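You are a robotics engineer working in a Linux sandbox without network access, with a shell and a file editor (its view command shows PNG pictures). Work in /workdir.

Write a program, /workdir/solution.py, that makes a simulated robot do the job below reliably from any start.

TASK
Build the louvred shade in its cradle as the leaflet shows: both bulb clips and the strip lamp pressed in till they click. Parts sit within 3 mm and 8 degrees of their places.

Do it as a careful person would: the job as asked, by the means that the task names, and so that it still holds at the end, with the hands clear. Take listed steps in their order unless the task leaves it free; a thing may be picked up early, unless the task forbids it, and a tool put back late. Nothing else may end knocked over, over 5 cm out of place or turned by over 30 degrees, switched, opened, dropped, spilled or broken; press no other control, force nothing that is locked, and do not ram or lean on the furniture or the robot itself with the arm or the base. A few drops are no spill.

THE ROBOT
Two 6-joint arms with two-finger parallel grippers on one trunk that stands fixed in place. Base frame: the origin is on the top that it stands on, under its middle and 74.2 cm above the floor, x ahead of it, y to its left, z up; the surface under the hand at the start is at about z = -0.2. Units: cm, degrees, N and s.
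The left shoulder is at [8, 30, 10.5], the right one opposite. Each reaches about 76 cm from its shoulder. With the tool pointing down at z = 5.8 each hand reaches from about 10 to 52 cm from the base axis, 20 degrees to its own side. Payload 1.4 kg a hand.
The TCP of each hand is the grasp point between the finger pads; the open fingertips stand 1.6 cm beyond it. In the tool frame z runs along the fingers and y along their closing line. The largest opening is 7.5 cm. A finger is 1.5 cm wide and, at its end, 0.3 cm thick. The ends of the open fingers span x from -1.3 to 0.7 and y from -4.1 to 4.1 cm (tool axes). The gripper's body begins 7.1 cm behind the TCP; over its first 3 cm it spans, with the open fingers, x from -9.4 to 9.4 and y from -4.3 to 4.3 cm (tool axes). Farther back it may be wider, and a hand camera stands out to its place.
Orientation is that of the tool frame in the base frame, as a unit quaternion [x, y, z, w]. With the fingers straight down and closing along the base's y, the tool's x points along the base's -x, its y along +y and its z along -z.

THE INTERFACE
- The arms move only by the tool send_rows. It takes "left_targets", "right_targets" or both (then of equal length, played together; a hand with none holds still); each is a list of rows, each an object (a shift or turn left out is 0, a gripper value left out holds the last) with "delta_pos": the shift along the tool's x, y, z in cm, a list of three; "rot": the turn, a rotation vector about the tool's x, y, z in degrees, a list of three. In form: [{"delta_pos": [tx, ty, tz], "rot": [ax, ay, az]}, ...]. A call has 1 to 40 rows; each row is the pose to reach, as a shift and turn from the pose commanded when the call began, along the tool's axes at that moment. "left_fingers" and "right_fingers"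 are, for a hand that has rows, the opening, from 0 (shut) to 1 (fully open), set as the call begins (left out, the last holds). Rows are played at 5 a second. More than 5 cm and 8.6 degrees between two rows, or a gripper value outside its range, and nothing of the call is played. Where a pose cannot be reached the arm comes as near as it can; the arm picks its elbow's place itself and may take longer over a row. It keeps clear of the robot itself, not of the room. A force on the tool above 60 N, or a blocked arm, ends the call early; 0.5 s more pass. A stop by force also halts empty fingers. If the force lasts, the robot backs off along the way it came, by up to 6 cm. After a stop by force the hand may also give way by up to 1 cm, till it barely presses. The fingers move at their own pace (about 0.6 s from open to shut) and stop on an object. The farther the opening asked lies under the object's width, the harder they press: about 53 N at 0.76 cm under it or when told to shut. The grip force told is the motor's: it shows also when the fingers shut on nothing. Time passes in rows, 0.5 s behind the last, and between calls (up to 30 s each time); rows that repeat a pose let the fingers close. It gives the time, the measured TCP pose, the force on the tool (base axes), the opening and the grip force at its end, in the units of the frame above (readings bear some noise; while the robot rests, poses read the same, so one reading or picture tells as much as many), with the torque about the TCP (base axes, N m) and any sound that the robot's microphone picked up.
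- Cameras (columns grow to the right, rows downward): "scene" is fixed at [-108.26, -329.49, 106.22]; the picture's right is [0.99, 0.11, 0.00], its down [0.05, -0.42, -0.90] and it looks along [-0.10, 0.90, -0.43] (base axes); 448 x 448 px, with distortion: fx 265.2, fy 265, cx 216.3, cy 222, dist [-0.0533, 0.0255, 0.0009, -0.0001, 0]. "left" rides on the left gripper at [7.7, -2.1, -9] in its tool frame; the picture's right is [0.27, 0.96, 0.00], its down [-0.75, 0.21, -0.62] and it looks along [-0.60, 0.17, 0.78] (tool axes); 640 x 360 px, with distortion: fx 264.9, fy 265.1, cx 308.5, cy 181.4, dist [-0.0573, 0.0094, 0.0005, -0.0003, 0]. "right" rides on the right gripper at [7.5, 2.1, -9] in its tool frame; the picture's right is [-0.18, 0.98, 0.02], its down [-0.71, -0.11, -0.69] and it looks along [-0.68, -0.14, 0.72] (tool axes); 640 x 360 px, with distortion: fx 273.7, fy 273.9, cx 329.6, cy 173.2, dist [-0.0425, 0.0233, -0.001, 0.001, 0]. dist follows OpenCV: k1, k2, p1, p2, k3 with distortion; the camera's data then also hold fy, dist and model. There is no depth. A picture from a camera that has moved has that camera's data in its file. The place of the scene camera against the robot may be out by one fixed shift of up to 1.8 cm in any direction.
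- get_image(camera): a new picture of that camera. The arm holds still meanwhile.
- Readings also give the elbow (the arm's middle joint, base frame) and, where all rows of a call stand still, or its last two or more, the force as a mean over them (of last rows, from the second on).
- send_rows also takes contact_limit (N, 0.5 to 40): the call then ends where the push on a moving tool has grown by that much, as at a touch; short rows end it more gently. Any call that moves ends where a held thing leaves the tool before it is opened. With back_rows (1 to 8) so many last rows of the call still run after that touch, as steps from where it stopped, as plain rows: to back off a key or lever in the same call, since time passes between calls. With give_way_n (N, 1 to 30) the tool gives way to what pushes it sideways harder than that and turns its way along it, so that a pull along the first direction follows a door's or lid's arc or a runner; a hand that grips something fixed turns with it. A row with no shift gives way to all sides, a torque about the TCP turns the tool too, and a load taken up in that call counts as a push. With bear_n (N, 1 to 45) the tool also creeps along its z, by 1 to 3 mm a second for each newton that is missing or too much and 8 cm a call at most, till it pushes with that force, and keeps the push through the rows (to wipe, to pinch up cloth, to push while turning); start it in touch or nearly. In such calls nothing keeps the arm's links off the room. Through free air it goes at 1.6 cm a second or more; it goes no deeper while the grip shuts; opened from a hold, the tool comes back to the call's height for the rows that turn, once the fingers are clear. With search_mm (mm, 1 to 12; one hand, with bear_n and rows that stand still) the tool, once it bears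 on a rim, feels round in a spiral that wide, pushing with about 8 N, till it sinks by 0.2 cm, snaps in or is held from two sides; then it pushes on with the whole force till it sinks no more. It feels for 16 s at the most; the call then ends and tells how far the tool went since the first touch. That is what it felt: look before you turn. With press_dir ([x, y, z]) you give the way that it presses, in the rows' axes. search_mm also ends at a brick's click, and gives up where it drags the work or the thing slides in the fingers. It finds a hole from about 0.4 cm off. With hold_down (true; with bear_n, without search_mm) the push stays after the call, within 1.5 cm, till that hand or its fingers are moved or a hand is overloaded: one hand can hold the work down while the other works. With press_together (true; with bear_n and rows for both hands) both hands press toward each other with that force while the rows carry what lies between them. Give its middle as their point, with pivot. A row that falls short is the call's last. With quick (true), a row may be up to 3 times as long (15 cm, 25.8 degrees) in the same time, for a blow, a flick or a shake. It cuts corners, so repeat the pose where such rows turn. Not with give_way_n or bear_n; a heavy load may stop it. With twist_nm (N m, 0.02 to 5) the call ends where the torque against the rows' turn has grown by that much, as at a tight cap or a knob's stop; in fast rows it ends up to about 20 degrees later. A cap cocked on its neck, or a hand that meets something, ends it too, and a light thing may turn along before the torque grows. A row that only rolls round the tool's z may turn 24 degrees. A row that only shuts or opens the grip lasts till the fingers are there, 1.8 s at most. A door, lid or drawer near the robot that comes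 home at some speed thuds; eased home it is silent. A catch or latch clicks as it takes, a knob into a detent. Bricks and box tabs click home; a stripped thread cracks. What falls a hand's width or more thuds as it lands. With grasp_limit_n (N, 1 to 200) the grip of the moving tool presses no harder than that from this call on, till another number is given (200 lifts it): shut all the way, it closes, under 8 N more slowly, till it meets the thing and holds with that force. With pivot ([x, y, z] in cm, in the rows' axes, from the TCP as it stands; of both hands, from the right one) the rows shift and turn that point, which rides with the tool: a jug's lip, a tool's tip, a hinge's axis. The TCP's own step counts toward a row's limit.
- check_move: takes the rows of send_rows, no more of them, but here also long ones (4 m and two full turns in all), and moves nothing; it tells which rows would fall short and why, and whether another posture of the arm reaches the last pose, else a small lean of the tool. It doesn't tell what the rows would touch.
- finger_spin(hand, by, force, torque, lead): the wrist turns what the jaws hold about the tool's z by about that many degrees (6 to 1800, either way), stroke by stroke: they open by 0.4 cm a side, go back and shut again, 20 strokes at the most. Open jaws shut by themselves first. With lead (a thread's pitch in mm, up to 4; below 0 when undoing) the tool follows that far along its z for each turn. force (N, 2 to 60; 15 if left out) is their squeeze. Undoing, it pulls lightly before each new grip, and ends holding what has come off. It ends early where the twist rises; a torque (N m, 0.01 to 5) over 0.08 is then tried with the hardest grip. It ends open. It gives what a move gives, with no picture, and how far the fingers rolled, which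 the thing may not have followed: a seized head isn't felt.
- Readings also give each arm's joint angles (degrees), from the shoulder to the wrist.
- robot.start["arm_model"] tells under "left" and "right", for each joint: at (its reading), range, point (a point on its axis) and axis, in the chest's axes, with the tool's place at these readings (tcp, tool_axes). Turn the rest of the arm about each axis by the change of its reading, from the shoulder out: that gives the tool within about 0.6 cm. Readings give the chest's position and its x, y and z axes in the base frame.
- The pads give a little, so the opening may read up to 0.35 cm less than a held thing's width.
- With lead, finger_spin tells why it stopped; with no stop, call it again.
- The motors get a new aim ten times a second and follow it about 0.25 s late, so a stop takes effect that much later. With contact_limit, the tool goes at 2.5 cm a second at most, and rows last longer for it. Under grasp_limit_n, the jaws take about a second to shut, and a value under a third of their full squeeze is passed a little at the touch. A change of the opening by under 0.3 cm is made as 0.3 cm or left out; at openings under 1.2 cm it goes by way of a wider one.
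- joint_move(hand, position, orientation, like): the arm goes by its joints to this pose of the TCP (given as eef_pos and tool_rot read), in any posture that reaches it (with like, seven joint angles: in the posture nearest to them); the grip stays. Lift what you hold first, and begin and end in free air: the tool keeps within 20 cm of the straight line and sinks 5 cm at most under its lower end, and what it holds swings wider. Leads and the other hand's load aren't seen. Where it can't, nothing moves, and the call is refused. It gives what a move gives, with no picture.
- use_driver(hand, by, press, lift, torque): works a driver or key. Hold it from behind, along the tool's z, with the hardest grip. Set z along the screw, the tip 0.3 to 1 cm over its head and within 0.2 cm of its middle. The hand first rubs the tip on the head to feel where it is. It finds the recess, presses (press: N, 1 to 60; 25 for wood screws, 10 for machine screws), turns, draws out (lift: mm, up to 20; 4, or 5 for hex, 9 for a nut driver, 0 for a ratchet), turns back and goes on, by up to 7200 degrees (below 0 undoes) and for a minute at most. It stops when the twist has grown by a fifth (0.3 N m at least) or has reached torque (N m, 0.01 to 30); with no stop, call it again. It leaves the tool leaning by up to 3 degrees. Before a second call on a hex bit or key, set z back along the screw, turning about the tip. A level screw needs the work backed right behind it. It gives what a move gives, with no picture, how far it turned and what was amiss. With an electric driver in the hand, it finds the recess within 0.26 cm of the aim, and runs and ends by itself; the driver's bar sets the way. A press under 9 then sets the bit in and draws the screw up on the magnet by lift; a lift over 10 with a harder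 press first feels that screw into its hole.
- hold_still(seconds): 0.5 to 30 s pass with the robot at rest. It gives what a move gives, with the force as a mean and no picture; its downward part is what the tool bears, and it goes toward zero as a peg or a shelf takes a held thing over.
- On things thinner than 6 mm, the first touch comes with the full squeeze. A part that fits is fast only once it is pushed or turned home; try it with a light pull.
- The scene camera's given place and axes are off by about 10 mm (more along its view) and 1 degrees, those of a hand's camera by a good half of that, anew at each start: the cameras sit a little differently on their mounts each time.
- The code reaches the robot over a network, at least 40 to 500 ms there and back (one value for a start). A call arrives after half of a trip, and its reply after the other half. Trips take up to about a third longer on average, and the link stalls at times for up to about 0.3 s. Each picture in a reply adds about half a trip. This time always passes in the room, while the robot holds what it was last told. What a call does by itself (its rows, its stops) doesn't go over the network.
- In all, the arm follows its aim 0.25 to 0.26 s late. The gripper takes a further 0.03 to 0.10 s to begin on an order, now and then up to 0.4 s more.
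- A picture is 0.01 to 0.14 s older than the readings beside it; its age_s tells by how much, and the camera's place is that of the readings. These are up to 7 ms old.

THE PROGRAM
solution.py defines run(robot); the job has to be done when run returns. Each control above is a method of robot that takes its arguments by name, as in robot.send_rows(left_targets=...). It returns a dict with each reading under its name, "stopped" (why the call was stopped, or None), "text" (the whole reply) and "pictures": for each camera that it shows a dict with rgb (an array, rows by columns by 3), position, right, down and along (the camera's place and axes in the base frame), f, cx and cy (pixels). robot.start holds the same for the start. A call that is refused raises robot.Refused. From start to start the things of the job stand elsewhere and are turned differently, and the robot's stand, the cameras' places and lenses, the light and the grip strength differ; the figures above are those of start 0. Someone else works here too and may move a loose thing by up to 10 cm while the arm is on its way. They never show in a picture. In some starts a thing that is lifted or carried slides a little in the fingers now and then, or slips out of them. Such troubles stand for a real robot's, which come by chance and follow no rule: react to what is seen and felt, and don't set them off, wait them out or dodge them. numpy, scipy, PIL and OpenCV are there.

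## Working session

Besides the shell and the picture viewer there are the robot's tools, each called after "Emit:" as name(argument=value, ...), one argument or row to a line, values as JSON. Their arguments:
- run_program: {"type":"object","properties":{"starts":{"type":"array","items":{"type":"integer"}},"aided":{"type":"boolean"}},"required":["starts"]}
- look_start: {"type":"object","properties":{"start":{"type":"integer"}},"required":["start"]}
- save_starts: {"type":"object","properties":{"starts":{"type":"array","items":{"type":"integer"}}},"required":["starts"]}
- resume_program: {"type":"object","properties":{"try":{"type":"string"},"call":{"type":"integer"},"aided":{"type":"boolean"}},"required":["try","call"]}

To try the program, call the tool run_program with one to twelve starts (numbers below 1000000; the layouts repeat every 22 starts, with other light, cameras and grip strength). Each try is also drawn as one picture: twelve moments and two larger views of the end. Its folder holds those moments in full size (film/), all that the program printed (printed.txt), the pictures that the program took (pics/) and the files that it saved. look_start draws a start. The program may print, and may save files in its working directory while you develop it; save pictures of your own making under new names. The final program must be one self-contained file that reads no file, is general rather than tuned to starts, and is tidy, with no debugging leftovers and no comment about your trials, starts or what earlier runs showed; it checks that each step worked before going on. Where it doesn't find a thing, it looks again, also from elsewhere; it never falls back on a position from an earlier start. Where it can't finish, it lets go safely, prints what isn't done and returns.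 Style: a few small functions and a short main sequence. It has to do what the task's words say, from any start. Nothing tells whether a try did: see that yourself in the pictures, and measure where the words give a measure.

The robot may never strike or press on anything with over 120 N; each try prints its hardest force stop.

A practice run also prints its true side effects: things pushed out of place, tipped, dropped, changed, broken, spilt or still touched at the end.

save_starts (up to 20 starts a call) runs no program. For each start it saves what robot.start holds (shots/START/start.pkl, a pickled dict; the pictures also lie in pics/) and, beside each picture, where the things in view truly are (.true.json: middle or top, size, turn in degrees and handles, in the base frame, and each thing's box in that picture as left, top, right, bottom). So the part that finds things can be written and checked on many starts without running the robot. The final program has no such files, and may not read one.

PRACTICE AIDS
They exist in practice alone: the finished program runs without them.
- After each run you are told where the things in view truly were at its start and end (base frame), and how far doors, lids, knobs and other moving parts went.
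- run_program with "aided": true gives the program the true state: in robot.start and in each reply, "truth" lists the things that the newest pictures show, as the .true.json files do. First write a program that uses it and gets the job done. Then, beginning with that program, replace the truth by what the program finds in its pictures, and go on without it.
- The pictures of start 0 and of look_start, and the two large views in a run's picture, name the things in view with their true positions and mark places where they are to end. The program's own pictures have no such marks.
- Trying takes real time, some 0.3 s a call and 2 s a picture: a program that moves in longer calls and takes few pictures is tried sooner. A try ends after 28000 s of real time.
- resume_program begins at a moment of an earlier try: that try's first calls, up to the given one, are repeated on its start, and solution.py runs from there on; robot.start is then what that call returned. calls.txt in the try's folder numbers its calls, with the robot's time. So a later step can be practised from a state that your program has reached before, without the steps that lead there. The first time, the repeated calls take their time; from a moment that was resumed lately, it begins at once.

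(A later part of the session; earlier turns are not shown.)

```bash
cd /workdir; cat src/g_arm.py src/h_calib.py src/i_find.py
```

```text
# ---------------------------------------------------------------- driving the soft joints

# Why joints trail their aims: the friction and the bias of each (degrees), friction per unit of torque,
# the share of the arm's weight that the motors misjudge, and the load in the hand (N).
LAG_MEAN = np.r_[0.4, 0.25, 0.3, 0.7, 0.68, 0.8, [0] * 6, 0.195, -0.045, 0]
LAG_SPREAD = np.r_[[0.12] * 6, [0.1] * 6, 0.04, 0.03, 0]
LAG_DRIFT = np.r_[[0.01] * 6, [0.025] * 6, 0, 0, 0]
FULL_GAP = 7.5


def rigid(position, axes):
    return pose(position, Rotation.from_matrix(np.transpose(axes)).as_matrix())


class Arm:
    """Moves one arm through true joint angles, aiming ahead by what friction, load and misreading take."""

    def __init__(self, robot, world, side):
        self.robot, self.world, self.side, self.chain = robot, world, side, world.chains[side]
        self.aim = self.chain.read(robot.start)
        self.lag, self.lag_doubt = LAG_MEAN.copy(), np.diag(LAG_SPREAD ** 2)
        self.white, self.clicks = 1, 0
        self.take_in(robot.start)
        picture = robot.start['pictures'][side]
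        camera = rigid(picture['position'], [picture[axis] for axis in ('right', 'down', 'along')])
        world.mounts[side] = inv(self.chain.tool(self.aim)) @ camera

    def take_in(self, reply):
        self.reply, self.reading, self.gap = reply, self.chain.read(reply), reply[self.side + '_finger_gap']
        self.torque = self.chain.weight(self.reading) - STIFFNESS * (self.aim - self.reading)
        self.clicks += len(re.findall('snap|click', ' '.join(re.findall('heard:.*', reply['text']))))
        self.world.note({**self.world.postures, self.side: (self.reading, self.torque, self.gap)})

    @property
    def q(self):
        return self.reading + self.world.misreading(self.side, self.torque)

    @property
    def tool(self):
        return self.world.pose(self.side)

    @property
    def held(self):
        return next((body for body in self.world.bodies if body.parent == self.side), None)

    def mirror(self, q):
        """The right arm's joint angles q, for this arm."""
        return np.array(q, float) * [self.chain.sign, 1, 1, 1, self.chain.sign, self.chain.sign]

    def solve(self, T):
        """Joint angles for tool poses, and how many degrees they keep off the limits."""
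        q = self.chain.solve(inv(self.world.base(self.side)) @ T)
        return q, self.room(q)

    def room(self, q):
        q = q - self.world.misreading(self.side, 0)
        return np.minimum(q - LOWEST, HIGHEST - q).min(-1)

    def trailing(self, q, way, push=0):
        """How far each joint (rows) trails its aim per unit of each cause, when it slides in the sense `way`."""
        weight = self.chain.weight(q)
        lever = np.degrees(self.chain.screws(q, self.chain.tool(q)[:3, 3])[2]) / 100
        torques = np.c_[way * abs(weight + (push - self.lag[-1]) * lever), weight, lever]
        return np.c_[np.diag(way), np.eye(6), torques / STIFFNESS[:, None]]

    def aim_for(self, q, way, push=0):
        """What to command so that the joints slide to q in the sense `way`, bearing down with push (N)."""
        causes = self.trailing(q, way, push)
        lead = causes @ self.lag - causes[:, -1] * push
        aim = q - self.world.misreading(self.side, STIFFNESS * (causes[:, -2] - lead)) + lead
        return np.clip(aim, LOWEST - 1.5, HIGHEST + 1.5)

    def learn(self, way):
        causes = self.trailing(self.q, way)
        miss = self.aim - self.reading - causes @ self.lag
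        noise = np.where(abs(way) == 1, 0.12 ** 2 + miss ** 2 / 4, 1e6)
        gain = np.linalg.solve(causes @ self.lag_doubt @ causes.T + np.diag(noise), causes @ self.lag_doubt).T
        self.lag = self.lag + gain @ miss
        self.lag_doubt = self.lag_doubt - gain @ causes @ self.lag_doubt + np.diag(LAG_DRIFT ** 2)

    def expect_load(self, newtons):
        self.lag[-1], self.lag_doubt[-1], self.lag_doubt[:, -1] = newtons, 0, 0
        self.lag_doubt[-1, -1] = newtons

    def follow(self, path, push=0, gap=None, free=True):
        """Passes through the joint angles of path, eases to a halt and bears down with push."""
        path, way, aims = [self.q, *path], np.zeros(6), []
        while abs(path[-1] - path[-2]).max() > 1.5:
            step = path[-1] - path[-2]
            path.insert(-1, path[-1] - step * min(0.35, 7 / abs(step).max()))
        for last, q in zip(path, path[1:]):
            way = np.clip(way + (q - last) / 0.06, -1, 1)
            aims += [self.aim_for(at, way) for at in ([q] if aims else [last, q])]
        self.play(aims + [self.aim_for(q, way, push)] * 2, gap)
        if free:
            self.learn(way)

    def glide(self, *poses, **how):
        """Moves the tool along straight lines through the poses, slowing down towards each."""
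        line = [self.tool]
        for T in poses:
            start, move = line[-1], untwist(inv(line[-1]) @ T)
            shares = np.sin(np.linspace(0, np.pi / 2, int(norm(move[:3]) + norm(move[3:]) / 5) + 3)[1:])
            line += [start @ twist(move * share) for share in shares]
        path, room = self.solve(np.array(line[1:]))
        if room[-1] < -1:
            raise Trouble('the place is out of reach')
        self.follow(path, **how)

    def grip(self, gap):
        self.play([self.aim] * 4, gap)

    def play(self, aims, gap=None):
        """Sends the aims as rows. It is trouble if the robot stops the call."""
        steps = [self.aim]
        for aim in aims:
            count = int(np.abs(aim - steps[-1]).max() / 7) + 1
            while not self.fits_rows(np.linspace(steps[-1], aim, count + 1)):
                count += 1 + count // 4
            steps += list(np.linspace(steps[-1], aim, count + 1)[1:])
        fingers = {} if gap is None else {self.side + '_fingers': float(np.clip(gap / FULL_GAP, 0, 1))}
        for i in range(1, len(steps), 40):
            back = inv(self.chain.tool(self.aim))
            moves = [untwist(back @ self.chain.tool(q)).tolist() for q in steps[i:i + 40]]
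            rows = [{'delta_pos': move[:3], 'rot': move[3:]} for move in moves]
            reply = self.robot.send_rows(**{self.side + '_targets': rows}, **fingers)
            self.aim = self.chain.read(reply) if reply['stopped'] else steps[i:i + 40][-1]
            self.take_in(reply)
            if reply['stopped']:
                raise Trouble(reply['stopped'])
            if 'out of reach' in reply['text']:
                self.settle()
                if abs(self.aim - steps[-1]).max() > 3:
                    raise Trouble('the arm fell short')

    def fits_rows(self, aims):
        poses = [self.chain.tool(q) for q in aims]
        moves = [inv(a) @ b for a, b in zip(poses, poses[1:])]
        return all(norm(T[:3, 3]) < 4.5 and np.trace(T) > 2 + 2 * np.cos(np.radians(8.2)) for T in moves)

    def settle(self):
        """Rows are relative to the last command, so this gives the arm a known one: where it stands."""
        self.aim = np.clip(self.reading, LOWEST, HIGHEST)
        T = self.chain.tool(self.aim)
        self.take_in(self.robot.joint_move(
            hand=self.side, position=T[:3, 3].tolist(), orientation=Rotation.from_matrix(T[:3, :3]).as_quat().tolist(),
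            like=self.reply[self.side + '_joint angles']))

    def look(self):
        picture = self.robot.get_image(camera=self.side)['pictures'][self.side]
        return View(self.side, picture, self.world.postures, self.white)


# ---------------------------------------------------------------- calibration from overlapping pictures

def beside_hand(world, view, margin):
    """Mask of the pixels that stay margin pixels clear of the camera's own hand."""
    w, h = view.size // 8
    uv = np.mgrid[:h, :w][::-1].reshape(2, -1).T * 8 + 3.5
    points = apply(world.pose(view), 30 * view.rays(np.clip(uv, 6, view.size - 7)))
    seen = world.in_sight(view, points, solids=world.jaws[view.side]).reshape(h, w).astype(np.uint8)
    return cv2.erode(cv2.resize(seen, tuple(view.size)), np.ones((2 * margin + 1,) * 2))


def features(world, view):
    grey = np.uint8(255 * (cv2.cvtColor(view.rgb, cv2.COLOR_RGB2GRAY) / 255) ** 0.6)
    sift = cv2.SIFT_create(800, contrastThreshold=0.012, edgeThreshold=8, enable_precise_upscale=True)
    keys, looks = sift.detectAndCompute(grey, beside_hand(world, view, 12))
    if len(keys) < 10:
        return None
    return view.rays(np.array([k.pt for k in keys])), np.sqrt(looks / looks.sum(1, keepdims=True))


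def match(world, views, found):
    """The overlap of two views, if enough of their features agree."""
    (a, looks_a), (b, looks_b) = found
    A, B = (world.pose(v) for v in views)
    baseline = A[:3, 3] - B[:3, 3]
    skew = cross(a @ A[:3, :3].T, baseline).astype(np.float32) @ (B[:3, :3] @ b.T).astype(np.float32)
    alike = (looks_a @ looks_b.T) * (abs(skew) < 2 + 0.15 * norm(baseline))
    i, j = np.arange(len(a)), alike.argmax(1)
    best, mutual = alike[i, j], alike.argmax(0)[j] == i
    alike[i, j] = 0
    good = mutual & (best > 0.85) & (1 - best < 0.62 * (1 - alike.max(1))) & (norm(a - b[j]) > 0.04)
    a, b = a[good], b[j[good]]
    if len(a) < 12:
        return None
    agree = cv2.findEssentialMat(a[:, :2] / a[:, 2:], b[:, :2] / b[:, 2:], np.eye(3), cv2.USAC_MAGSAC, 0.99, 0.004)[1]
    if agree is not None and agree.sum() >= max(11, 0.4 * len(a)):
        return Overlap(views, [rays[agree.ravel() > 0] for rays in (a, b)])


def calibrate(world, arms, views):
    """Finds the errors of arms and cameras. Returns the overlaps between the views."""
    found = {v: f for v in views if (f := features(world, v))}
    overlaps = [o for pair in itertools.combinations(found, 2) if (o := match(world, pair, [found[v] for v in pair]))]
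    world.adjust(views, lambda blur: overlaps, (30, 10, 3, 1))
    for arm in arms:
        own = [v for v in views if v.side == arm.side]
        world.fit(own[1:7:2], world.jaws[arm.side][:2], (8, 4, 2, 1.2))
        grey = np.median([np.median(v.rgb[beside_hand(world, v, 0) == 0], 0) for v in own], 0)
        arm.white = grey / grey.mean()
        for view in own:
            view.grey = view.grey * arm.white
    return overlaps


def meeting_points(world, overlap):
    A, B = (world.pose(v) for v in overlap.views)
    a, b, baseline = overlap.rays[0] @ A[:3, :3].T, overlap.rays[1] @ B[:3, :3].T, B[:3, 3] - A[:3, 3]
    n = cross(a, b)
    distance = np.sum(cross(baseline, b) * n, 1) / norm(n) ** 2
    return (A[:3, 3] + a * distance[:, None])[(abs(unit(n) @ baseline) < 0.2) & (norm(n) > 0.15) & (distance > 0)]


def easel_pose(world, overlaps):
    """The foot of the steep slope on which most features lie: the leaflet."""
    points = np.vstack([meeting_points(world, o) for o in overlaps])
    points, votes = points[points[:, 2] > 2], []
    for yaw in range(-180, 1):
        feet = np.sort(apply(turn('z', -yaw), points) @ [0, 1, -0.73])
        count = np.searchsorted(feet, feet + 0.3) - np.searchsorted(feet, feet - 0.3)
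        votes.append((count.max(), yaw, feet[count.argmax()]))
    _, yaw, foot = max(votes)
    return turn('z', yaw) @ shift(y=foot)


# ---------------------------------------------------------------- finding things

DIRECTIONS, LEVEL = 12, 0.4
FOUND = 0.3    # the likeness from which a thing counts as seen
SEEN = 0.2    # the same, where it is expected
FLAT = np.array([0.4, 0.4, 0.01, 0.03, 0.03, 3])    # doubt about a thing that lies flat, and about any other
LOOSE = np.array([0.4, 0.4, 0.15, 1.5, 1.5, 4])


def edge_pixels(world, view):
    """The picture's edges beside the hand: rays to them and to a pixel along them, and their clearness."""
    gx, gy = (cv2.Sobel(view.colour, cv2.CV_16S, *d) for d in ((1, 0), (0, 1)))
    free = beside_hand(world, view, 5)
    v, u = np.nonzero(cv2.Canny(gx, gy, 16 * view.grain, 24 * view.grain, L2gradient=True) & free)
    slopes = np.stack([gx[v, u], gy[v, u]], -1) / 8
    slope = slopes[np.arange(len(u)), norm(slopes).argmax(1)]
    uv = np.c_[u, v].astype(float)
    clear = norm(slope) ** 2 / (norm(slope) ** 2 + (3 * view.grain) ** 2)
    return view.rays(uv), view.rays(uv + unit(slope)[:, ::-1] * [1, -1]), clear, free


class Chart:
    """The level edges that many views agree on, by height, direction and place above a patch of table."""

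    def __init__(self, world, views, low, high, cell):
        self.low, self.cell, self.maps = np.array(low), cell, {}
        self.cells = tuple(np.ceil((np.array(high) - low) / cell).astype(int))
        self.cameras, columns = [], []
        for view in views:
            view.edges = view.edges or edge_pixels(world, view)
            C = world.pose(view)
            a, b = (rays @ C[:3, :3].T for rays in view.edges[:2])
            steep = a[:, 2] < -0.35
            lean, run = -a[steep, :2] / a[steep, 2:], (a[:, :2] / a[:, 2:] - b[:, :2] / b[:, 2:])[steep]
            direction = np.round(np.arctan2(run[:, 1], run[:, 0]) * DIRECTIONS / np.pi) % DIRECTIONS
            weight = (view.edges[2] * a[:, 2] ** 2)[steep] * norm(run)
            columns.append(np.c_[np.tile(C[:3, 3], (len(lean), 1)), lean, direction, weight])
            self.cameras.append((view, C))
        self.edges = np.vstack(columns).astype(np.float32)

    def cover(self, z):
        """How well each place at that height is seen."""
        coarse = np.array(self.cells) // 6 + 1
        xy = self.low + (np.moveaxis(np.indices(coarse), 0, -1) + 0.5) * self.cell * self.cells / coarse
        points, total = np.dstack([xy, np.full(coarse, z)]), 0
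        for view, C in self.cameras:
            local = apply(inv(C), points)
            total += sample(view.edges[3], view.pixels(local)) * view.shows(local) * ((C[2, 3] - z) / norm(local)) ** 2
        return cv2.resize(total.astype(np.float32), self.cells[::-1])

    def level(self, index):
        if index not in self.maps:
            drop = self.edges[:, 2] - index * LEVEL
            at = np.round((self.edges[:, :2] + self.edges[:, 3:5] * drop[:, None] - self.low) / self.cell).astype(int)
            on = np.all((at >= 0) & (at < self.cells), 1)
            flat = np.ravel_multi_index((self.edges[on, 5].astype(int), *at[on].T), (DIRECTIONS, *self.cells))
            lines = np.bincount(flat, self.edges[on, 6] * drop[on] / self.cell, DIRECTIONS * np.prod(self.cells))
            lines = lines.reshape(-1, *self.cells).astype(np.float32) / (self.cover(index * LEVEL) + 0.7)
            lines += 0.5 * (np.roll(lines, 1, 0) + np.roll(lines, -1, 0))
            ridges = [np.minimum(cv2.GaussianBlur(m, (0, 0), 0.8), 0.4) - cv2.GaussianBlur(m, (0, 0), 3) for m in lines]
            self.maps[index] = np.int8(np.clip(np.round(250 * np.array(ridges)), -127, 127))
        return self.maps[index]

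    def scores(self, points, tangents):
        """How well edge points fit when shifted to each place."""
        at = np.round(points / [self.cell, self.cell, LEVEL]).astype(int)
        direction = np.round(np.arctan2(tangents[:, 1], tangents[:, 0]) * DIRECTIONS / np.pi).astype(int) % DIRECTIONS
        pad, (w, h) = abs(at[:, :2]).max(), self.cells
        total = np.zeros((w + 2 * pad, h + 2 * pad), np.int16)
        for (x, y, z), d in zip(at, direction):
            total[pad - x:pad - x + w, pad - y:pad - y + h] += self.level(z)[d]
        return total[pad:pad + w, pad:pad + h] / np.float32(90 * len(at))

    def search(self, shape, rests, scales):
        """The best fits of a shape that lies in one of the rests, as (score, pose, scale), best first."""
        best, which, tried = np.zeros(self.cells, np.float32), np.zeros(self.cells, int), []
        for rest in rests:
            points, tangents = level_edges(shape, rest)
            step = min(15, 130 * self.cell / norm(points[:, :2]).max())
            span = 180 if abs(rest[2, 2]) > 0.999 else 360
            for scale, yaw in itertools.product(scales, np.arange(0, span, step)):
                T = turn('z', yaw)
                score = self.scores(apply(T, points) * scale, apply(T, tangents))
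                which[score > best] = len(tried)
                best = np.maximum(best, score)
                tried.append((T @ pose(rest[:3, 3] * scale, rest[:3, :3]), scale))
        peaks = np.argwhere((best == cv2.dilate(best, np.ones((7, 7)))) & (best > 0.04))
        return [(best[x, y], shift(*(self.low + self.cell * np.array([x, y]))) @ tried[which[x, y]][0],
                 tried[which[x, y]][1]) for x, y in peaks[np.argsort(-best[tuple(peaks.T)])[:400]]]


def level_edges(shape, rest):
    """A sample of the level edge points of a lying shape, each as likely as it is to be seen from above."""
    seen = []
    for eye in apply(inv(rest), np.vstack([circle(0, 0, 33, 8, 3), circle(0, 0, 33, 20, 7)])):
        i = shape.facing(eye)
        i = i[abs(shape.tangents[i] @ rest[2, :3]) < 0.45]
        seen.append(i[~shape.hides(eye, shape.points[i], -0.02)])
    i = np.sort(np.concatenate(seen))
    i = i[np.linspace(0, len(i) - 1, min(160, len(i) // 15)).astype(int)]
    return apply(rest, shape.points[i]), shape.tangents[i] @ rest[:3, :3].T


def tint(world, views, body):
    """How warm (red against blue) the body's place looks, and how light against the rest of the pictures."""
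    shape, colours = body.shape, [np.zeros((0, 3))]
    blend = np.random.default_rng(0).dirichlet(np.full(len(shape.solids[0]), 0.3), 25)
    points = apply(world.pose(body), blend @ shape.solids[0] * world.size(body))
    for view in views:
        seen = points[world.in_sight(view, points, solids=world.jaws[view.side])]
        if len(seen):
            colours.append(sample(view.rgb, view.pixels(apply(inv(world.pose(view)), seen))) / view.grey)
    colours = np.vstack(colours)
    if len(colours) < 8:
        return 0, 0
    return np.median((colours[:, 0] - colours[:, 2]) / (colours.sum(1) + 0.05)), np.percentile(colours.mean(1), 70)


def clashes(world, body):
    """Whether the body lies inside another, or where another of its kind is."""
    points = apply(world.sized_pose(body), body.shape.skin)
    return any(other.shape.clearance(apply(np.linalg.inv(world.sized_pose(other)), points), 0) < -0.35
               or other.kind is body.kind and norm(world.middle(other) - world.middle(body)) < 1.5
               for other in world.located() if other is not body)


def best_views(world, views, body, count):
    points = apply(world.pose(body), body.shape.skin[::len(body.shape.skin) // 20] * world.size(body))
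    worth = {v: world.in_sight(v, points, solids=world.jaws[v.side]).mean() ** 2
             / norm(world.pose(v)[:3, 3] - points.mean(0)) for v in views}
    return sorted((v for v in views if worth[v]), key=worth.get)[-count:]


def likeness(world, views, body):
    """The support of the body's edges; nothing if its colour is wrong or it lies inside something."""
    warmth, lightness = tint(world, views, body)
    kind = body.kind
    if kind.warmth[0] < warmth < kind.warmth[1] and kind.lightness[0] < lightness < kind.lightness[1]:
        return world.support(views, body) * (not clashes(world, body))
    return 0


def choose(world, body, views, guesses, spread, tries=6):
    """Fits the body from each plausible guess (pose, scale) and keeps the best. Returns its likeness."""
    start, results = world.save(), []
    for T, scale in guesses:
        world.restore(start)
        body.size = scale if body.size else None
        world.put(body, None, T, spread)
        near = not clashes(world, body) and best_views(world, views, body, 7)
        if near and likeness(world, near, body):
            world.fit(near, [body])
            results.append((likeness(world, near, body), world.save()))
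            if len(results) == tries:
                break
    score, state = max(results, key=lambda r: r[0], default=(0, start))
    world.restore(state if score > FOUND else start)
    return score


def laid_flat(world, body, T):
    """The pose in which the body would come to rest on the table from the pose T."""
    rest = max(body.kind.rests, key=lambda R: R[2, :3] @ T[2, :3])
    x, y, _ = apply(T, body.shape.middle * world.size(body))
    return shift(x, y) @ turn('z', untwist(T @ inv(rest))[5]) @ scaled(rest, world.size(body))


def lies_flat(world, body):
    off = untwist(inv(laid_flat(world, body, world.pose(body))) @ world.pose(body))
    return body.kind is not LAMP and norm(off[:3]) < 0.35 and np.radians(norm(off[3:])) * body.shape.radius < 0.5


def in_shadow(world, view, body):
    return tint(world, [view], body)[1] < 0.45


def track(world, view, body, spreads, frame=None, beside=()):
    """Refits a body and those beside it to a fresh view. Tells whether the body is seen.

    It is taken to have shifted, by the small or the large one of the spreads, only if that fits clearly better.
    """
    start, results = world.save(), []
    for spread, blurs in zip((np.zeros(6), *spreads), ((4, 2, 1.2), (4, 2, 1.2), (12, 7, 4, 2, 1.2))):
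        world.restore(start)
        world.loosen(body, spread, frame)
        world.fit([view], [body, *beside] if results or body.parent != view.side else beside, blurs)
        world.adopt(view)
        results.append((world.support([view], body) - 0.04 * len(results), world.save()))
    score, state = max(results, key=lambda r: r[0])
    world.restore(state if score > SEEN else results[0][1] if beside else start)
    log_view(world, view, body, beside, [r[0] for r in results])
    return score > SEEN
```

```bash
cd /workdir; cat src/j_move.py src/k_plan.py src/m_main.py
```

```text
# ---------------------------------------------------------------- moving about without touching anything

PARK = (5, -25, 120, 78, 0, 0)
ELBOW_ROOM = 1.5


def bulk(arm, path, gap):
    """The solids of the hand and of what it holds, each with its poses along a path of joint angles."""
    world = arm.world
    links = world.base(arm.side) @ np.array([arm.chain.links(q) for q in path])
    tools = links[:, 5] @ pose(TOOL)
    solids = [(shape, tools @ shift(y=direction * gap / 2)) for direction, shape in HAND.items()]
    solids += [(CAMERA, tools @ world.mount(arm.side)), (WRIST_MOTOR, links[:, 3])]
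    if arm.held:
        solids.append((arm.held.shape, tools @ inv(arm.tool) @ world.sized_pose(arm.held)))
    return solids


class Space:
    """The obstacles around one arm: the table, the things but for one, and the other arm."""

    def __init__(self, arm, but=None, alone=False):
        self.arm, world = arm, arm.world
        self.obstacles = [(b.shape, np.linalg.inv(world.sized_pose(b)))
                          for b in world.located() if b is not but and b.parent not in SIDES]
        if not alone:
            self.obstacles.append((IDLE_ARM, pose(-arm.chain.base * [1, -1, 1])))

    def around(self, shape, poses, reach):
        return np.min([apart(shape, back @ poses, other, reach) for other, back in self.obstacles], 0)

    def clearances(self, path, gap, reach=ELBOW_ROOM):
        """The free room, up to reach, around each solid of the hand (rows) at each point of the path."""
        return np.array([np.minimum(self.around(shape, poses, reach), apply_each(poses, shape.corners)[..., 2].min(1))
                         for shape, poses in bulk(self.arm, path, gap)])

    def route(self, goal, gap):
        """Joint angles to pass through to goal, with as much room on the way as at its ends."""
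        start, random, best = self.arm.q, np.random.default_rng(0), (-np.inf, None)
        ends = self.clearances([start, goal], gap)
        for trial in range(60):
            vias = np.array([start, goal]) - np.eye(1, 6, 1) * min(7 * trial, 28)
            if trial > 4:
                vias += random.normal(size=(2, 6)) * [15, 10, 12, 12, 8, 40] * min(trial / 15, 1.5)
                vias = np.clip(vias, LOWEST + 5, HIGHEST - 5)
            vias[:, 1] = np.maximum(vias[:, 1], -40)
            corners = [start, *vias, goal]
            path = np.vstack([along(a, b, 4) for a, b in zip(corners, corners[1:])])
            need = np.min([ends[:, [i]] + norm(path - q) / 30 for i, q in enumerate((start, goal))], 0)
            spare = (self.clearances(path, gap) - np.minimum(need, ELBOW_ROOM)).min()
            best = max(best, (spare, corners[1:] if trial else [goal]), key=lambda b: b[0])
            if spare > -0.3 - trial / 100:
                break
        log('route', trial, best[0]) if trial > 4 else 0
        if best[0] < -1.3:
            raise Trouble('there is no free way')
        return best[1]


def travel(arm, goal, gap=None):
    if abs(goal - arm.q).max() > 1 or gap is not None:
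        arm.follow(Space(arm).route(goal, max(gap or 0, arm.gap)), gap=gap)


def take_turn(arm, arms):
    """Parks the other arm."""
    for other in arms:
        if other is not arm and abs(other.q - other.mirror(PARK)).max() > 5:
            travel(other, other.mirror(PARK))


def sightings(view, cameras, points):
    """How well a camera like that of the view sees each point (columns) from each of the poses (rows)."""
    local = apply_each(np.linalg.inv(cameras), points)
    free = sample(view.edges[3], view.pixels(local)) * view.shows(local)
    return free * (cameras[:, 2, 3:] / norm(local)) ** 2 * np.minimum(1, 28 / norm(local))


def scan(arms, models, points, views, most):
    """Adds views until the points have been seen several times. models holds a view of each camera."""
    world, views, random = arms[0].world, list(views), np.random.default_rng(int(arms[0].reply['clock']))
    choices, worth = [], []
    for arm in arms:
        pool = random.uniform([-95, -28, 60, 35, -40, -105], [95, 40, 130, 82, 40, 105], (1200, 6))
        tools = world.base(arm.side) @ np.array([arm.chain.tool(q) for q in pool])
        high = tools[:, 2, 3] > 10
        choices += [(arm, q) for q in pool[high]]
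        worth.append(sightings(models[arm.side], tools[high] @ world.mount(arm.side), points))
    worth, chosen, spaces = np.vstack(worth), [], {arm: Space(arm) for arm in arms}
    seen = sum((sightings(models[v.side], world.pose(v)[None], points)[0] for v in views), np.zeros(len(points)))
    while len(chosen) < most and (gain := (worth * np.exp(-seen)).mean(1)).max() > 0.015:
        i = gain.argmax()
        arm, q = choices[i]
        if spaces[arm].clearances([q], 0, 3).min() > 2.5:
            chosen.append(choices[i])
            seen = seen + worth[i]
        worth[i] = 0
    log('scan', len(chosen), np.percentile(seen, [0, 10, 50]))
    for arm, q in sorted(chosen, key=lambda c: (c[0].side, c[1][5])):
        with contextlib.suppress(Trouble):
            take_turn(arm, arms)
            travel(arm, q, 0)
            views.append(arm.look())
    return views


# ---------------------------------------------------------------- choosing grips

Plan = collections.namedtuple('Plan', 'cost arm grip opening goal')
STAND_OFF = 4.0


def approach(T):
    """The tool pose from which the hand looks at a grip and goes in."""
    return shift(z=STAND_OFF / 2) @ T @ shift(z=-STAND_OFF / 2)


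def strain(arm, tools, rise):
    """The cost of holding the tool at poses and rise above them: infinite beyond the joints' limits."""
    room = np.minimum(arm.solve(tools)[1], arm.solve(shift(z=rise) @ tools)[1] + 2)
    return np.where(room > 3, 150 / np.maximum(room, 3), np.inf)


def pick_room(space, T, width):
    """The cost of the lack of room for taking something at the tool pose T, and the best opening."""
    path, room = space.arm.solve(np.array([shift(z=0.2) @ T, shift(z=0.8) @ T @ shift(z=-0.8), approach(T)]))
    costs = []
    for extra, risk in ((2, 0), (1.2, 3), (0.7, 12)):
        opening = min(width + extra, FULL_GAP)
        free = space.clearances(path, opening).min(1)
        fingers, rest = free[:2].min(), free[2:].min()
        cost = 40 * max(0.4 - fingers, 0) + 15 * (ELBOW_ROOM - rest) if fingers > 0.03 and rest > 0.4 else np.inf
        costs.append((cost + risk if room.min() > 0 else np.inf, opening))
        if fingers > 0.35 or rest <= 0.4:
            break
    return min(costs)


def place_room(space, T, width):
    free = space.clearances([space.arm.solve(T)[0]], width + 0.2)[:5, 0]
    return 15 * (ELBOW_ROOM - free[2:].min()) if free[:2].min() > -0.2 and free[2:].min() > 0.4 else np.inf


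def best_plan(arms, part, T, goals, rise, held=None, effort=40):
    """The cheapest way to take the part at T and hold it at one of the goals, given as (cost, pose); or None.

    held is the plan by which the part is in a hand already.
    """
    world, options, picks, best = arms[0].world, [], {}, None
    grips = [g._replace(pose=scaled(g.pose, world.scale)) for g in part.kind.grips]
    if held:
        arms, grips = [held.arm], [held.grip._replace(pose=inv(T) @ held.arm.tool)]
        picks[held.arm, 0] = 0, held.opening
    holds, spaces = np.array([g.pose for g in grips]), {arm: Space(arm, but=part) for arm in arms}
    fees, targets = map(np.array, zip(*goals))
    for arm in arms:
        taking = [0] if held else strain(arm, T @ holds, 3) + [g.cost for g in grips]
        for i in np.nonzero(np.isfinite(taking) & ((T @ holds)[:, 2, 2] < -0.55))[0]:
            tools = targets @ holds[i]
            lean = np.degrees(np.arccos(np.clip(-tools[:, 2, 2], -1, 1)))
            swing = abs(arm.solve(tools)[0] - arm.solve(T @ holds[i])[0]).max(1)
            costs = taking[i] + strain(arm, tools, rise) + lean / 5 + swing / 30 + fees
            above = apply_each(tools, HAND[0].corners)[..., 2].min(1) > 0.5
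            above &= apply_each(tools @ world.mount(arm.side), CAMERA.corners)[..., 2].min(1) > 0.5
            options += [(costs[j], arm, i, j) for j in np.nonzero(np.isfinite(costs) & above & (lean < 56))[0]]
    for cost, arm, i, j in sorted(options, key=lambda o: o[0]):
        if best and (cost > best.cost or effort < 0):
            break
        if (arm, i) not in picks:
            picks[arm, i] = pick_room(spaces[arm], T @ holds[i], grips[i].width)
        cost += picks[arm, i][0]
        if cost < (best.cost if best else np.inf):
            cost, effort = cost + place_room(spaces[arm], goals[j][1] @ holds[i], grips[i].width), effort - 1
            if cost < (best.cost if best else np.inf):
                best = Plan(cost, arm, grips[i], picks[arm, i][1], goals[j][1])
    return best


def free_spots(space, part, points):
    """Those of the points on the table that are near the part and leave room for it, as (cost, point)."""
    room = space.around(CLIP.shape, np.array([pose(p) for p in points]), 7)
    cost = 2 * (7 - room) + norm(points - space.arm.world.middle(part)) / 6
    return [(cost[i], points[i]) for i in np.argsort(cost)[:40] if room[i] > min(part.shape.radius, 5)]


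def resting_places(arms, part, points, rests):
    """Poses, as (cost, pose), in which the part can be set down in one of the rests, given as (cost, pose)."""
    space = Space(arms[0], but=part, alone=True)
    places = [(a + b, pose(point) @ turn('z', yaw) @ scaled(rest, space.arm.world.scale))
              for a, point in free_spots(space, part, points) for b, rest in rests for yaw in range(0, 360, 30)]
    if part.shape.radius < 5 or not places:
        return places
    room = space.around(part.shape, np.array([T for _, T in places]), 1)
    return [place for place, free in zip(places, room) if free >= 1]


def run(robot):
    bench, done = Bench(robot), 0
    try:
        bench.survey()
        for part, seat in zip(bench.parts, SEATS):
            Fitting(bench, part, seat).run()
            done += 1
    except Trouble as trouble:
        print(f'Stopped, because {trouble}. Not fitted:', ', '.join(seat.kind.name for seat in SEATS[done:]))
    take_turn(None, bench.arms)
```

```bash
cd /workdir; cat src/l_job.py
```

```text
# ---------------------------------------------------------------- the job

SURVEY = [(10, -5, 105, 72, 0, 0), (22, -5, 105, 58, 15, 35), (55, 0, 100, 72, 0, 55), (45, -10, 118, 55, -15, 0),
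          (35, 5, 95, 75, 20, -35), (75, 8, 88, 85, 38, -90), (55, 12, 84, 80, 30, -80), (35, 6, 90, 85, 38, -100),
          (30, -18, 116, 85, 38, -90), (60, -18, 122, 80, 45, -90), (0, -20, 118, 85, -38, 90),
          (30, -15, 113, 85, -45, 90), (48, 10, 86, 85, -38, 80), (27, 14, 82, 78, -30, 105), (3, 8, 88, 85, -38, 90)]
FIXED = np.full(6, 0.001)
IN_HAND = np.array([[0.1, 0.05, 0.02, 0.7, 1.5, 0.7], [0.4, 0.05, 0.25, 1, 8, 1]])    # z along the line of sight
SEATED = np.array([0.1, 0.1, 0.05, 0.5, 0.3, 0.4])

# A part's place in what carries it. Heights above that place: where the part is clear of everything,
# where it has to be lined up, and where the fingers let go. clicks tells whether it snaps in.
Seat = collections.namedtuple('Seat', 'kind x z clear entry release clicks play')
SEATS = [Seat(TROUGH, 0, 1.03, 5, 2.6, 0, False, (0.3, 0.3, 1.5)),
         Seat(REFLECTOR, 0, 0.3, 6.5, 1.22, 0.65, False, (0.15, 0.15, 0.7)),
         *[Seat(CLIP, x, 0.4, 6.5, 1.12, 0, True, (0.13, 0.13, 3)) for x in (-PIN_X, PIN_X)],
         Seat(LAMP, 0, 2.35, 5.8, 1.55, 0, True, (0.25, 0.25, 1.2)),
         *[Seat(CHEEK, x, 0.4, 6.3, 1.2, 0, False, (0.08, 0.15, 1)) for x in (-CHEEK_X, CHEEK_X)],
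         *[Seat(LOUVRE, x, 3.95, 4, 1.2, 0, False, (0.065, 0.2, 0.9)) for x in sorted(np.outer((-1, 1), LOUVRE_XS).flat)]]


def grid(xs, ys, step):
    return box(np.arange(*xs, step), np.arange(*ys, step), [0])


class Bench:
    """The robot at its bench: what it knows, and how it finds things."""

    def __init__(self, robot):
        self.robot, self.world = robot, World()
        self.arms = [Arm(robot, self.world, side) for side in SIDES]
        self.cradle, self.rack, self.packet = (self.world.add(kind) for kind in (CRADLE, FULL_RACK, PACKET))
        self.parts = [self.world.add(seat.kind) for seat in SEATS]
        self.trough, self.packet.size = self.parts[0], 1
        self.models, self.area, self.spots = {}, grid((12, 56), (-50, 70), 4), None

    def fix(self, kind, T):
        body = self.world.add(kind)
        body.size = 1
        self.world.put(body, None, T, FIXED)

    def look_round(self):
        views = [View(side, self.robot.start['pictures'][side], self.world.postures) for side in SIDES]
        for arm in self.arms:
            arm.settle()
            arm.follow([arm.mirror(PARK)])
        for arm in self.arms:
            for i, q in enumerate(SURVEY):
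                arm.follow([arm.mirror(q)], gap=FULL_GAP if i < 2 else 3 if i < 4 else 0)
                views.append(arm.look())
            arm.follow([arm.mirror(PARK)])
            self.models[arm.side] = views[-1]
        return views

    def survey(self):
        """Calibrates the arms and finds the cradle, the room's limits and the parts."""
        world, views = self.world, self.look_round()
        easel = easel_pose(world, calibrate(world, self.arms, views))
        self.fix(EASEL, easel)
        self.fix(FEET, np.eye(4))
        self.find_cradle(views, easel)
        views = scan(self.arms, self.models, self.area, views, 10)
        chart = self.chart(views, self.area, CRADLE)
        if self.find(self.rack, views, chart, FLAT):
            self.unpack_rack(views)
        for body in [p for p in self.parts if p.kind in (TROUGH, REFLECTOR, LAMP)] + [self.packet]:
            self.find(body, views, chart)
        chart = self.chart(views, self.area, CLIP)
        for body in [p for p in self.parts if p.kind is CLIP]:
            self.find(body, views, chart)

    def chart(self, views, points, kind):
        border = kind.shape.radius / 2 + 3
        return Chart(self.world, views, points.min(0)[:2] - border, points.max(0)[:2] + border,
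                     0.3 if kind.shape.radius > 8 else 0.17)

    def find(self, body, views, chart, spread=LOOSE, hints=()):
        world = self.world
        guesses = chart.search(body.shape, body.kind.rests, (0.94, 1, 1.06) if body.size else [world.scale])
        score = choose(world, body, views, [(T, 1) for T in hints] + [guess[1:] for guess in guesses], spread)
        log('find', body.kind.name, score, world.middle(body) if score > FOUND else '', score > FOUND and lies_flat(world, body))
        if score > FOUND and body in self.parts and lies_flat(world, body):
            world.put(body, None, laid_flat(world, body), FLAT)
            world.fit(best_views(world, views, body, 7), [body])
        return score > FOUND

    def find_cradle(self, views, easel):
        """The cradle gives the kit's scale and the table's height, and with the leaflet the bounds of the work."""
        world = self.world
        for _ in range(3):
            guesses = self.chart(views, self.area, CRADLE).search(CRADLE.shape, CRADLE.rests, (0.94, 0.98, 1.02, 1.06))
            world.x[0] = guesses[0][2]
            if choose(world, self.cradle, views, [guess[1:] for guess in guesses], FLAT) > FOUND:
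                break
            views += scan(self.arms, self.models, grid((20, 45), (-20, 36), 4), [], 6)
        else:
            raise Trouble('the cradle is not to be seen')
        world.fit(views, [self.cradle])
        T = world.pose(self.cradle)
        T = T if T[:3, 1] @ easel[:3, 1] > 0 else T @ turn('z', 180)
        self.fix(WALL, T @ turn('z', 180) @ shift(x=54))
        area = apply(T, grid((-40, 41), (-30, 15), 4))
        self.area, self.spots = area[area[:, 0] > 10], apply(T, grid((-33, 22), (-21, 5), 3))
        log('cradle', untwist(T), world.scale)

    def unpack_rack(self, views):
        world = self.world
        self.rack.shape = RACK.shape
        for kind, xs in RACK_SLOTS.items():
            for part, x in zip([p for p in self.parts if p.kind is kind], xs):
                T = world.pose(self.rack) @ scaled(shift(x, 0, 0.41), world.scale)
                world.put(part, None, T, [0.1, 0.2, 0.05, 1, 3, 1], T)

    def seek(self, part):
        """Looks for a part round where it was, then farther out, then all over the bench."""
        world, near, hints = self.world, [], []
        if part.home is not None:
            hints = [world.pose(part)]
            near = [world.middle(part) * [1, 1, 0] + grid((-r, r + 1), (-r, r + 1), r / 3) for r in (11, 20)]
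        part.parent = part.home = None
        for points in near + [self.area]:
            views = scan(self.arms, self.models, points, [], 8 if len(points) < 60 else 20)
            if views and self.find(part, views, self.chart(views, points, part.kind), hints=hints):
                return
        raise Trouble(f'the {part.kind.name} is not to be seen')


class Fitting:
    """Brings one part to its seat, whatever state it is in."""

    def __init__(self, bench, part, seat):
        self.bench, self.world, self.arms, self.part, self.seat = bench, bench.world, bench.arms, part, seat
        self.base = bench.cradle if part is bench.trough else bench.trough
        self.twin, self.plan, self.lost = np.eye(4), None, part.home is None

    @property
    def arm(self):
        return self.plan.arm

    def place(self, height=0., offset=np.zeros(6)):
        """The part's pose at a height above its seat."""
        at = shift(self.seat.x, 0, self.seat.z + height)
        return self.world.pose(self.base) @ scaled(at, self.world.scale) @ twist(offset) @ self.twin

    def miss(self):
        """The part's shift and turn from its seat, along the trough's axes."""
        return untwist(self.twin @ inv(self.place()) @ self.world.pose(self.part) @ inv(self.twin))

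    def tool_for(self, T):
        return T @ inv(self.world.pose(self.part)) @ self.arm.tool

    def run(self):
        for _ in range(12):
            try:
                if self.advance():
                    return
            except Trouble as trouble:
                print(f'{self.part.kind.name}: {trouble}')
                log_trouble(trouble)
                if self.part.parent in SIDES and not self.holds():
                    self.world.put(self.part, None, self.world.pose(self.part), FIXED)
                    self.lost = True
        raise Trouble(f'the {self.part.kind.name} would not go in')

    def holds(self):
        width = self.plan.grip.width * self.world.scale
        return max(width / 3, width - 0.7) < self.arm.gap < width + 0.4

    def advance(self):
        """Takes the part and either fits it or sets it down for a better grip. Tells whether it is fitted."""
        if self.lost:
            self.bench.seek(self.part)
            self.lost = False
        if self.part.parent not in SIDES:
            self.decide()
            self.pick()
        if not self.decide(self.plan):
            self.set_down(self.plan.goal)
            return False
        self.insert()
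        self.let_go(self.base)
        self.check()
        return True

    def goals(self, stage):
        """Where the part may go, as (cost, pose): into its seat (stage 0), upright on the table (1), or lying (2)."""
        kind = self.part.kind
        if stage == 0:
            return [(0, self.place(self.seat.release) @ inv(self.twin) @ twin) for twin in kind.twins]
        leans = (-25, -20, -10, 0, 10, 20, 25) if kind is CLIP else (0,)
        rests = [(lean ** 2 / 30, lying(kind.shape, turn('y', lean))) for lean in leans]
        return resting_places(self.arms, self.part, self.bench.spots, rests if stage == 1 else [(0, R) for R in kind.rests])

    def way_from(self, T, stages, held=None):
        """The stage and plan of the first of the moves that bring the part from the pose T to its seat."""
        for stage in range(stages):
            goals = self.goals(stage)
            for _ in range(8):
                plan = goals and best_plan(self.arms, self.part, T, goals, 3 if stage else self.seat.clear, held)
                if not plan:
                    break
                if stage == 0 or self.way_from(laid_flat(self.world, self.part, plan.goal), stage):
                    return stage, plan
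                goals = [(cost, G) for cost, G in goals if norm(untwist(inv(G) @ plan.goal) * [4, 4, 4, 1, 1, 1]) > 50]

    def decide(self, held=None):
        """Makes a plan. Tells whether it leads straight to the seat."""
        way = self.way_from(self.world.pose(self.part), 3, held)
        if not way:
            raise Trouble('there is no way to grip it')
        stage, self.plan = way
        if stage == 0:
            self.twin = self.twin @ inv(self.place(self.seat.release)) @ self.plan.goal
        log('plan', stage, self.arm.side, self.plan.cost, self.plan.opening, untwist(self.plan.goal), f'cpu {_tm.process_time():.0f}') if not held or stage else 0
        return stage == 0

    def sight(self, spread=None, beside=()):
        """Looks where the part lies. In a deep shadow it is taken to be where it was."""
        world, part, view = self.world, self.part, self.arm.look()
        spread = np.array(spread or (FLAT if lies_flat(world, part) else LOOSE / 2))
        if not track(world, view, part, (spread, 2 * spread), beside=beside) and not in_shadow(world, view, part):
            self.lost = True
            raise Trouble('it is not where it was')

    def pick(self):
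        world, arm, part, grip = self.world, self.arm, self.part, self.plan.grip
        take_turn(arm, self.arms)
        planned = world.pose(part) @ grip.pose
        travel(arm, arm.solve(approach(planned))[0], self.plan.opening)
        self.sight()
        T = world.pose(part) @ grip.pose
        log('seen', untwist(inv(planned) @ T))
        arm.glide(shift(z=1) @ T @ shift(z=-1))
        self.sight()
        T = world.pose(part) @ grip.pose
        arm.glide(shift(z=0.7) @ T @ shift(z=-0.7), T, free=False)
        arm.grip(0)
        slip = untwist(inv(T) @ arm.tool)
        log('grip', slip, arm.gap, grip.width * world.scale)
        if not self.holds():
            self.let_go(None)
            raise Trouble('the fingers missed it')
        world.put(part, arm.side, arm.tool @ inv(grip.pose @ twist(slip * [1, 0, 1, 0, 1, 0])), FIXED)
        arm.expect_load(1)
        arm.glide(shift(z=3) @ arm.tool)
        log('load', arm.lag[-1])
        self.watch()

    def watch(self, beside=()):
        """Looks how the part sits in the fingers, and where the things beside it are."""
        log_before = inv(self.arm.tool) @ self.world.pose(self.part)
        if not self.holds():
            raise Trouble('it has slipped out')
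        track(self.world, self.arm.look(), self.part, IN_HAND, self.arm.tool @ shift(z=0.7) @ turn('y', -33), beside)
        log('in hand', untwist(inv(self.arm.tool) @ self.world.pose(self.part) @ inv(log_before)), self.miss() if beside else '')

    def set_down(self, T):
        arm = self.arm
        travel(arm, arm.solve(self.tool_for(shift(z=2.5) @ T))[0])
        self.watch()
        arm.glide(self.tool_for(shift(z=0.8) @ T))
        arm.glide(self.tool_for(T), push=1, free=False)
        self.let_go(None)
        self.world.put(self.part, None, laid_flat(self.world, self.part, self.world.pose(self.part)), FLAT)
        self.sight()

    def let_go(self, parent):
        arm, world = self.arm, self.world
        world.put(self.part, parent, world.pose(self.part), SEATED)
        arm.expect_load(0)
        arm.follow([arm.q], free=False)
        arm.grip(min(arm.gap + (0.55 if self.seat.release else 1.1), FULL_GAP))
        arm.glide(approach(arm.tool), free=False)

    def insert(self):
        arm, seat, beside = self.arm, self.seat, list({self.base, self.bench.cradle})
        travel(arm, arm.solve(self.tool_for(self.place(seat.clear)))[0])
        arm.clicks = 0
        if self.base is self.bench.trough:
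            self.world.loosen(self.base, SEATED, self.world.pose(self.base))
        self.watch(beside)
        arm.glide(self.tool_for(self.place(seat.clear - 1)), self.tool_for(self.place(seat.entry + 0.6)))
        for attempt in range(10):
            self.watch(beside)
            offset = np.zeros(6)
            offset[[0, 1, 5]] = np.sin(attempt * np.array([2.4, 1.5, 3.9])) * seat.play * min(attempt / 3, 1.5)
            if self.peck(offset):
                break
            arm.glide(self.tool_for(self.place(seat.entry + 0.6)))
        else:
            raise Trouble('it does not go in')
        arm.glide(self.tool_for(self.place(seat.release, self.miss() * [1, 1, 0, 0, 0, 1])), push=0 if seat.release else 3, free=False)
        log('down', self.miss(), log_truth(self))
        if seat.clicks:
            self.press()
        self.watch(beside)

    def peck(self, offset):
        """Lines the part up with the wrist alone, then dips it with the shoulder alone. Tells whether it went in.

        Friction keeps the joints that have nothing to do exactly where they are.
        """
        arm, seat = self.arm, self.seat
        weight = 1 / np.array([*seat.play[:2], 0.05, 4, 4, seat.play[2]])
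        for trial in range(12):
            motions, need = self.motions(self.place(seat.entry, offset) @ inv(self.twin))
            left = need - motions[:, 1] * need[2] / motions[2, 1]
            if norm((left * weight)[[0, 1, 5]]) < 0.35 + trial / 30:
                break
            step = np.zeros(6)
            step[3:] = np.linalg.lstsq(motions[:, [1, 3, 4, 5]] * weight[:, None], need * weight, rcond=None)[0][1:]
            matters = abs(step) * norm(motions.T * weight)
            arm.follow([arm.q + np.clip(step, -3, 3) * (matters > min(0.2, 0.9 * matters.max()))], free=False)
        log('lined', trial, left, self.miss())
        arm.follow([arm.q + np.eye(6)[1] * (need[2] - depth) / motions[2, 1] for depth in (0, 0.3, 0.6)],
                   push=0 if seat.release else 1.5, free=False)
        log('peck', self.miss(), log_truth(self))
        return self.miss()[2] < (seat.entry - 0.36) * self.world.scale

    def motions(self, goal):
        """How the joints move the part, and how it has to move to the goal: at the height at which it enters."""
        level = shift(z=self.world.scale * (RIM - self.seat.z - self.seat.entry) * (self.part.kind in RACK_SLOTS))
        frame = inv(self.world.base(self.arm.side)) @ goal @ level
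        motions = np.kron(np.eye(2), frame[:3, :3].T) @ self.arm.chain.screws(self.arm.q, frame[:3, 3])
        return motions, -untwist(inv(goal @ level) @ self.world.pose(self.part) @ inv(self.twin) @ level)

    def press(self):
        arm = self.arm
        with contextlib.suppress(Trouble):
            for push in range(8, 50, 8):
                if arm.clicks:
                    return
                q = arm.solve(self.tool_for(self.place()))[0]
                arm.play([arm.aim_for(q, np.zeros(6), push)] * 3)
                log('press', push, self.miss(), arm.reply[arm.side + '_wrist_force'], log_truth(self))

    def check(self):
        self.world.put(self.part, self.base, self.place(), FIXED)
        self.sight([0.2, 0.2, 0.2, 2, 2, 2], beside=[self.base])
        log('check', self.miss(), log_truth(self))
```

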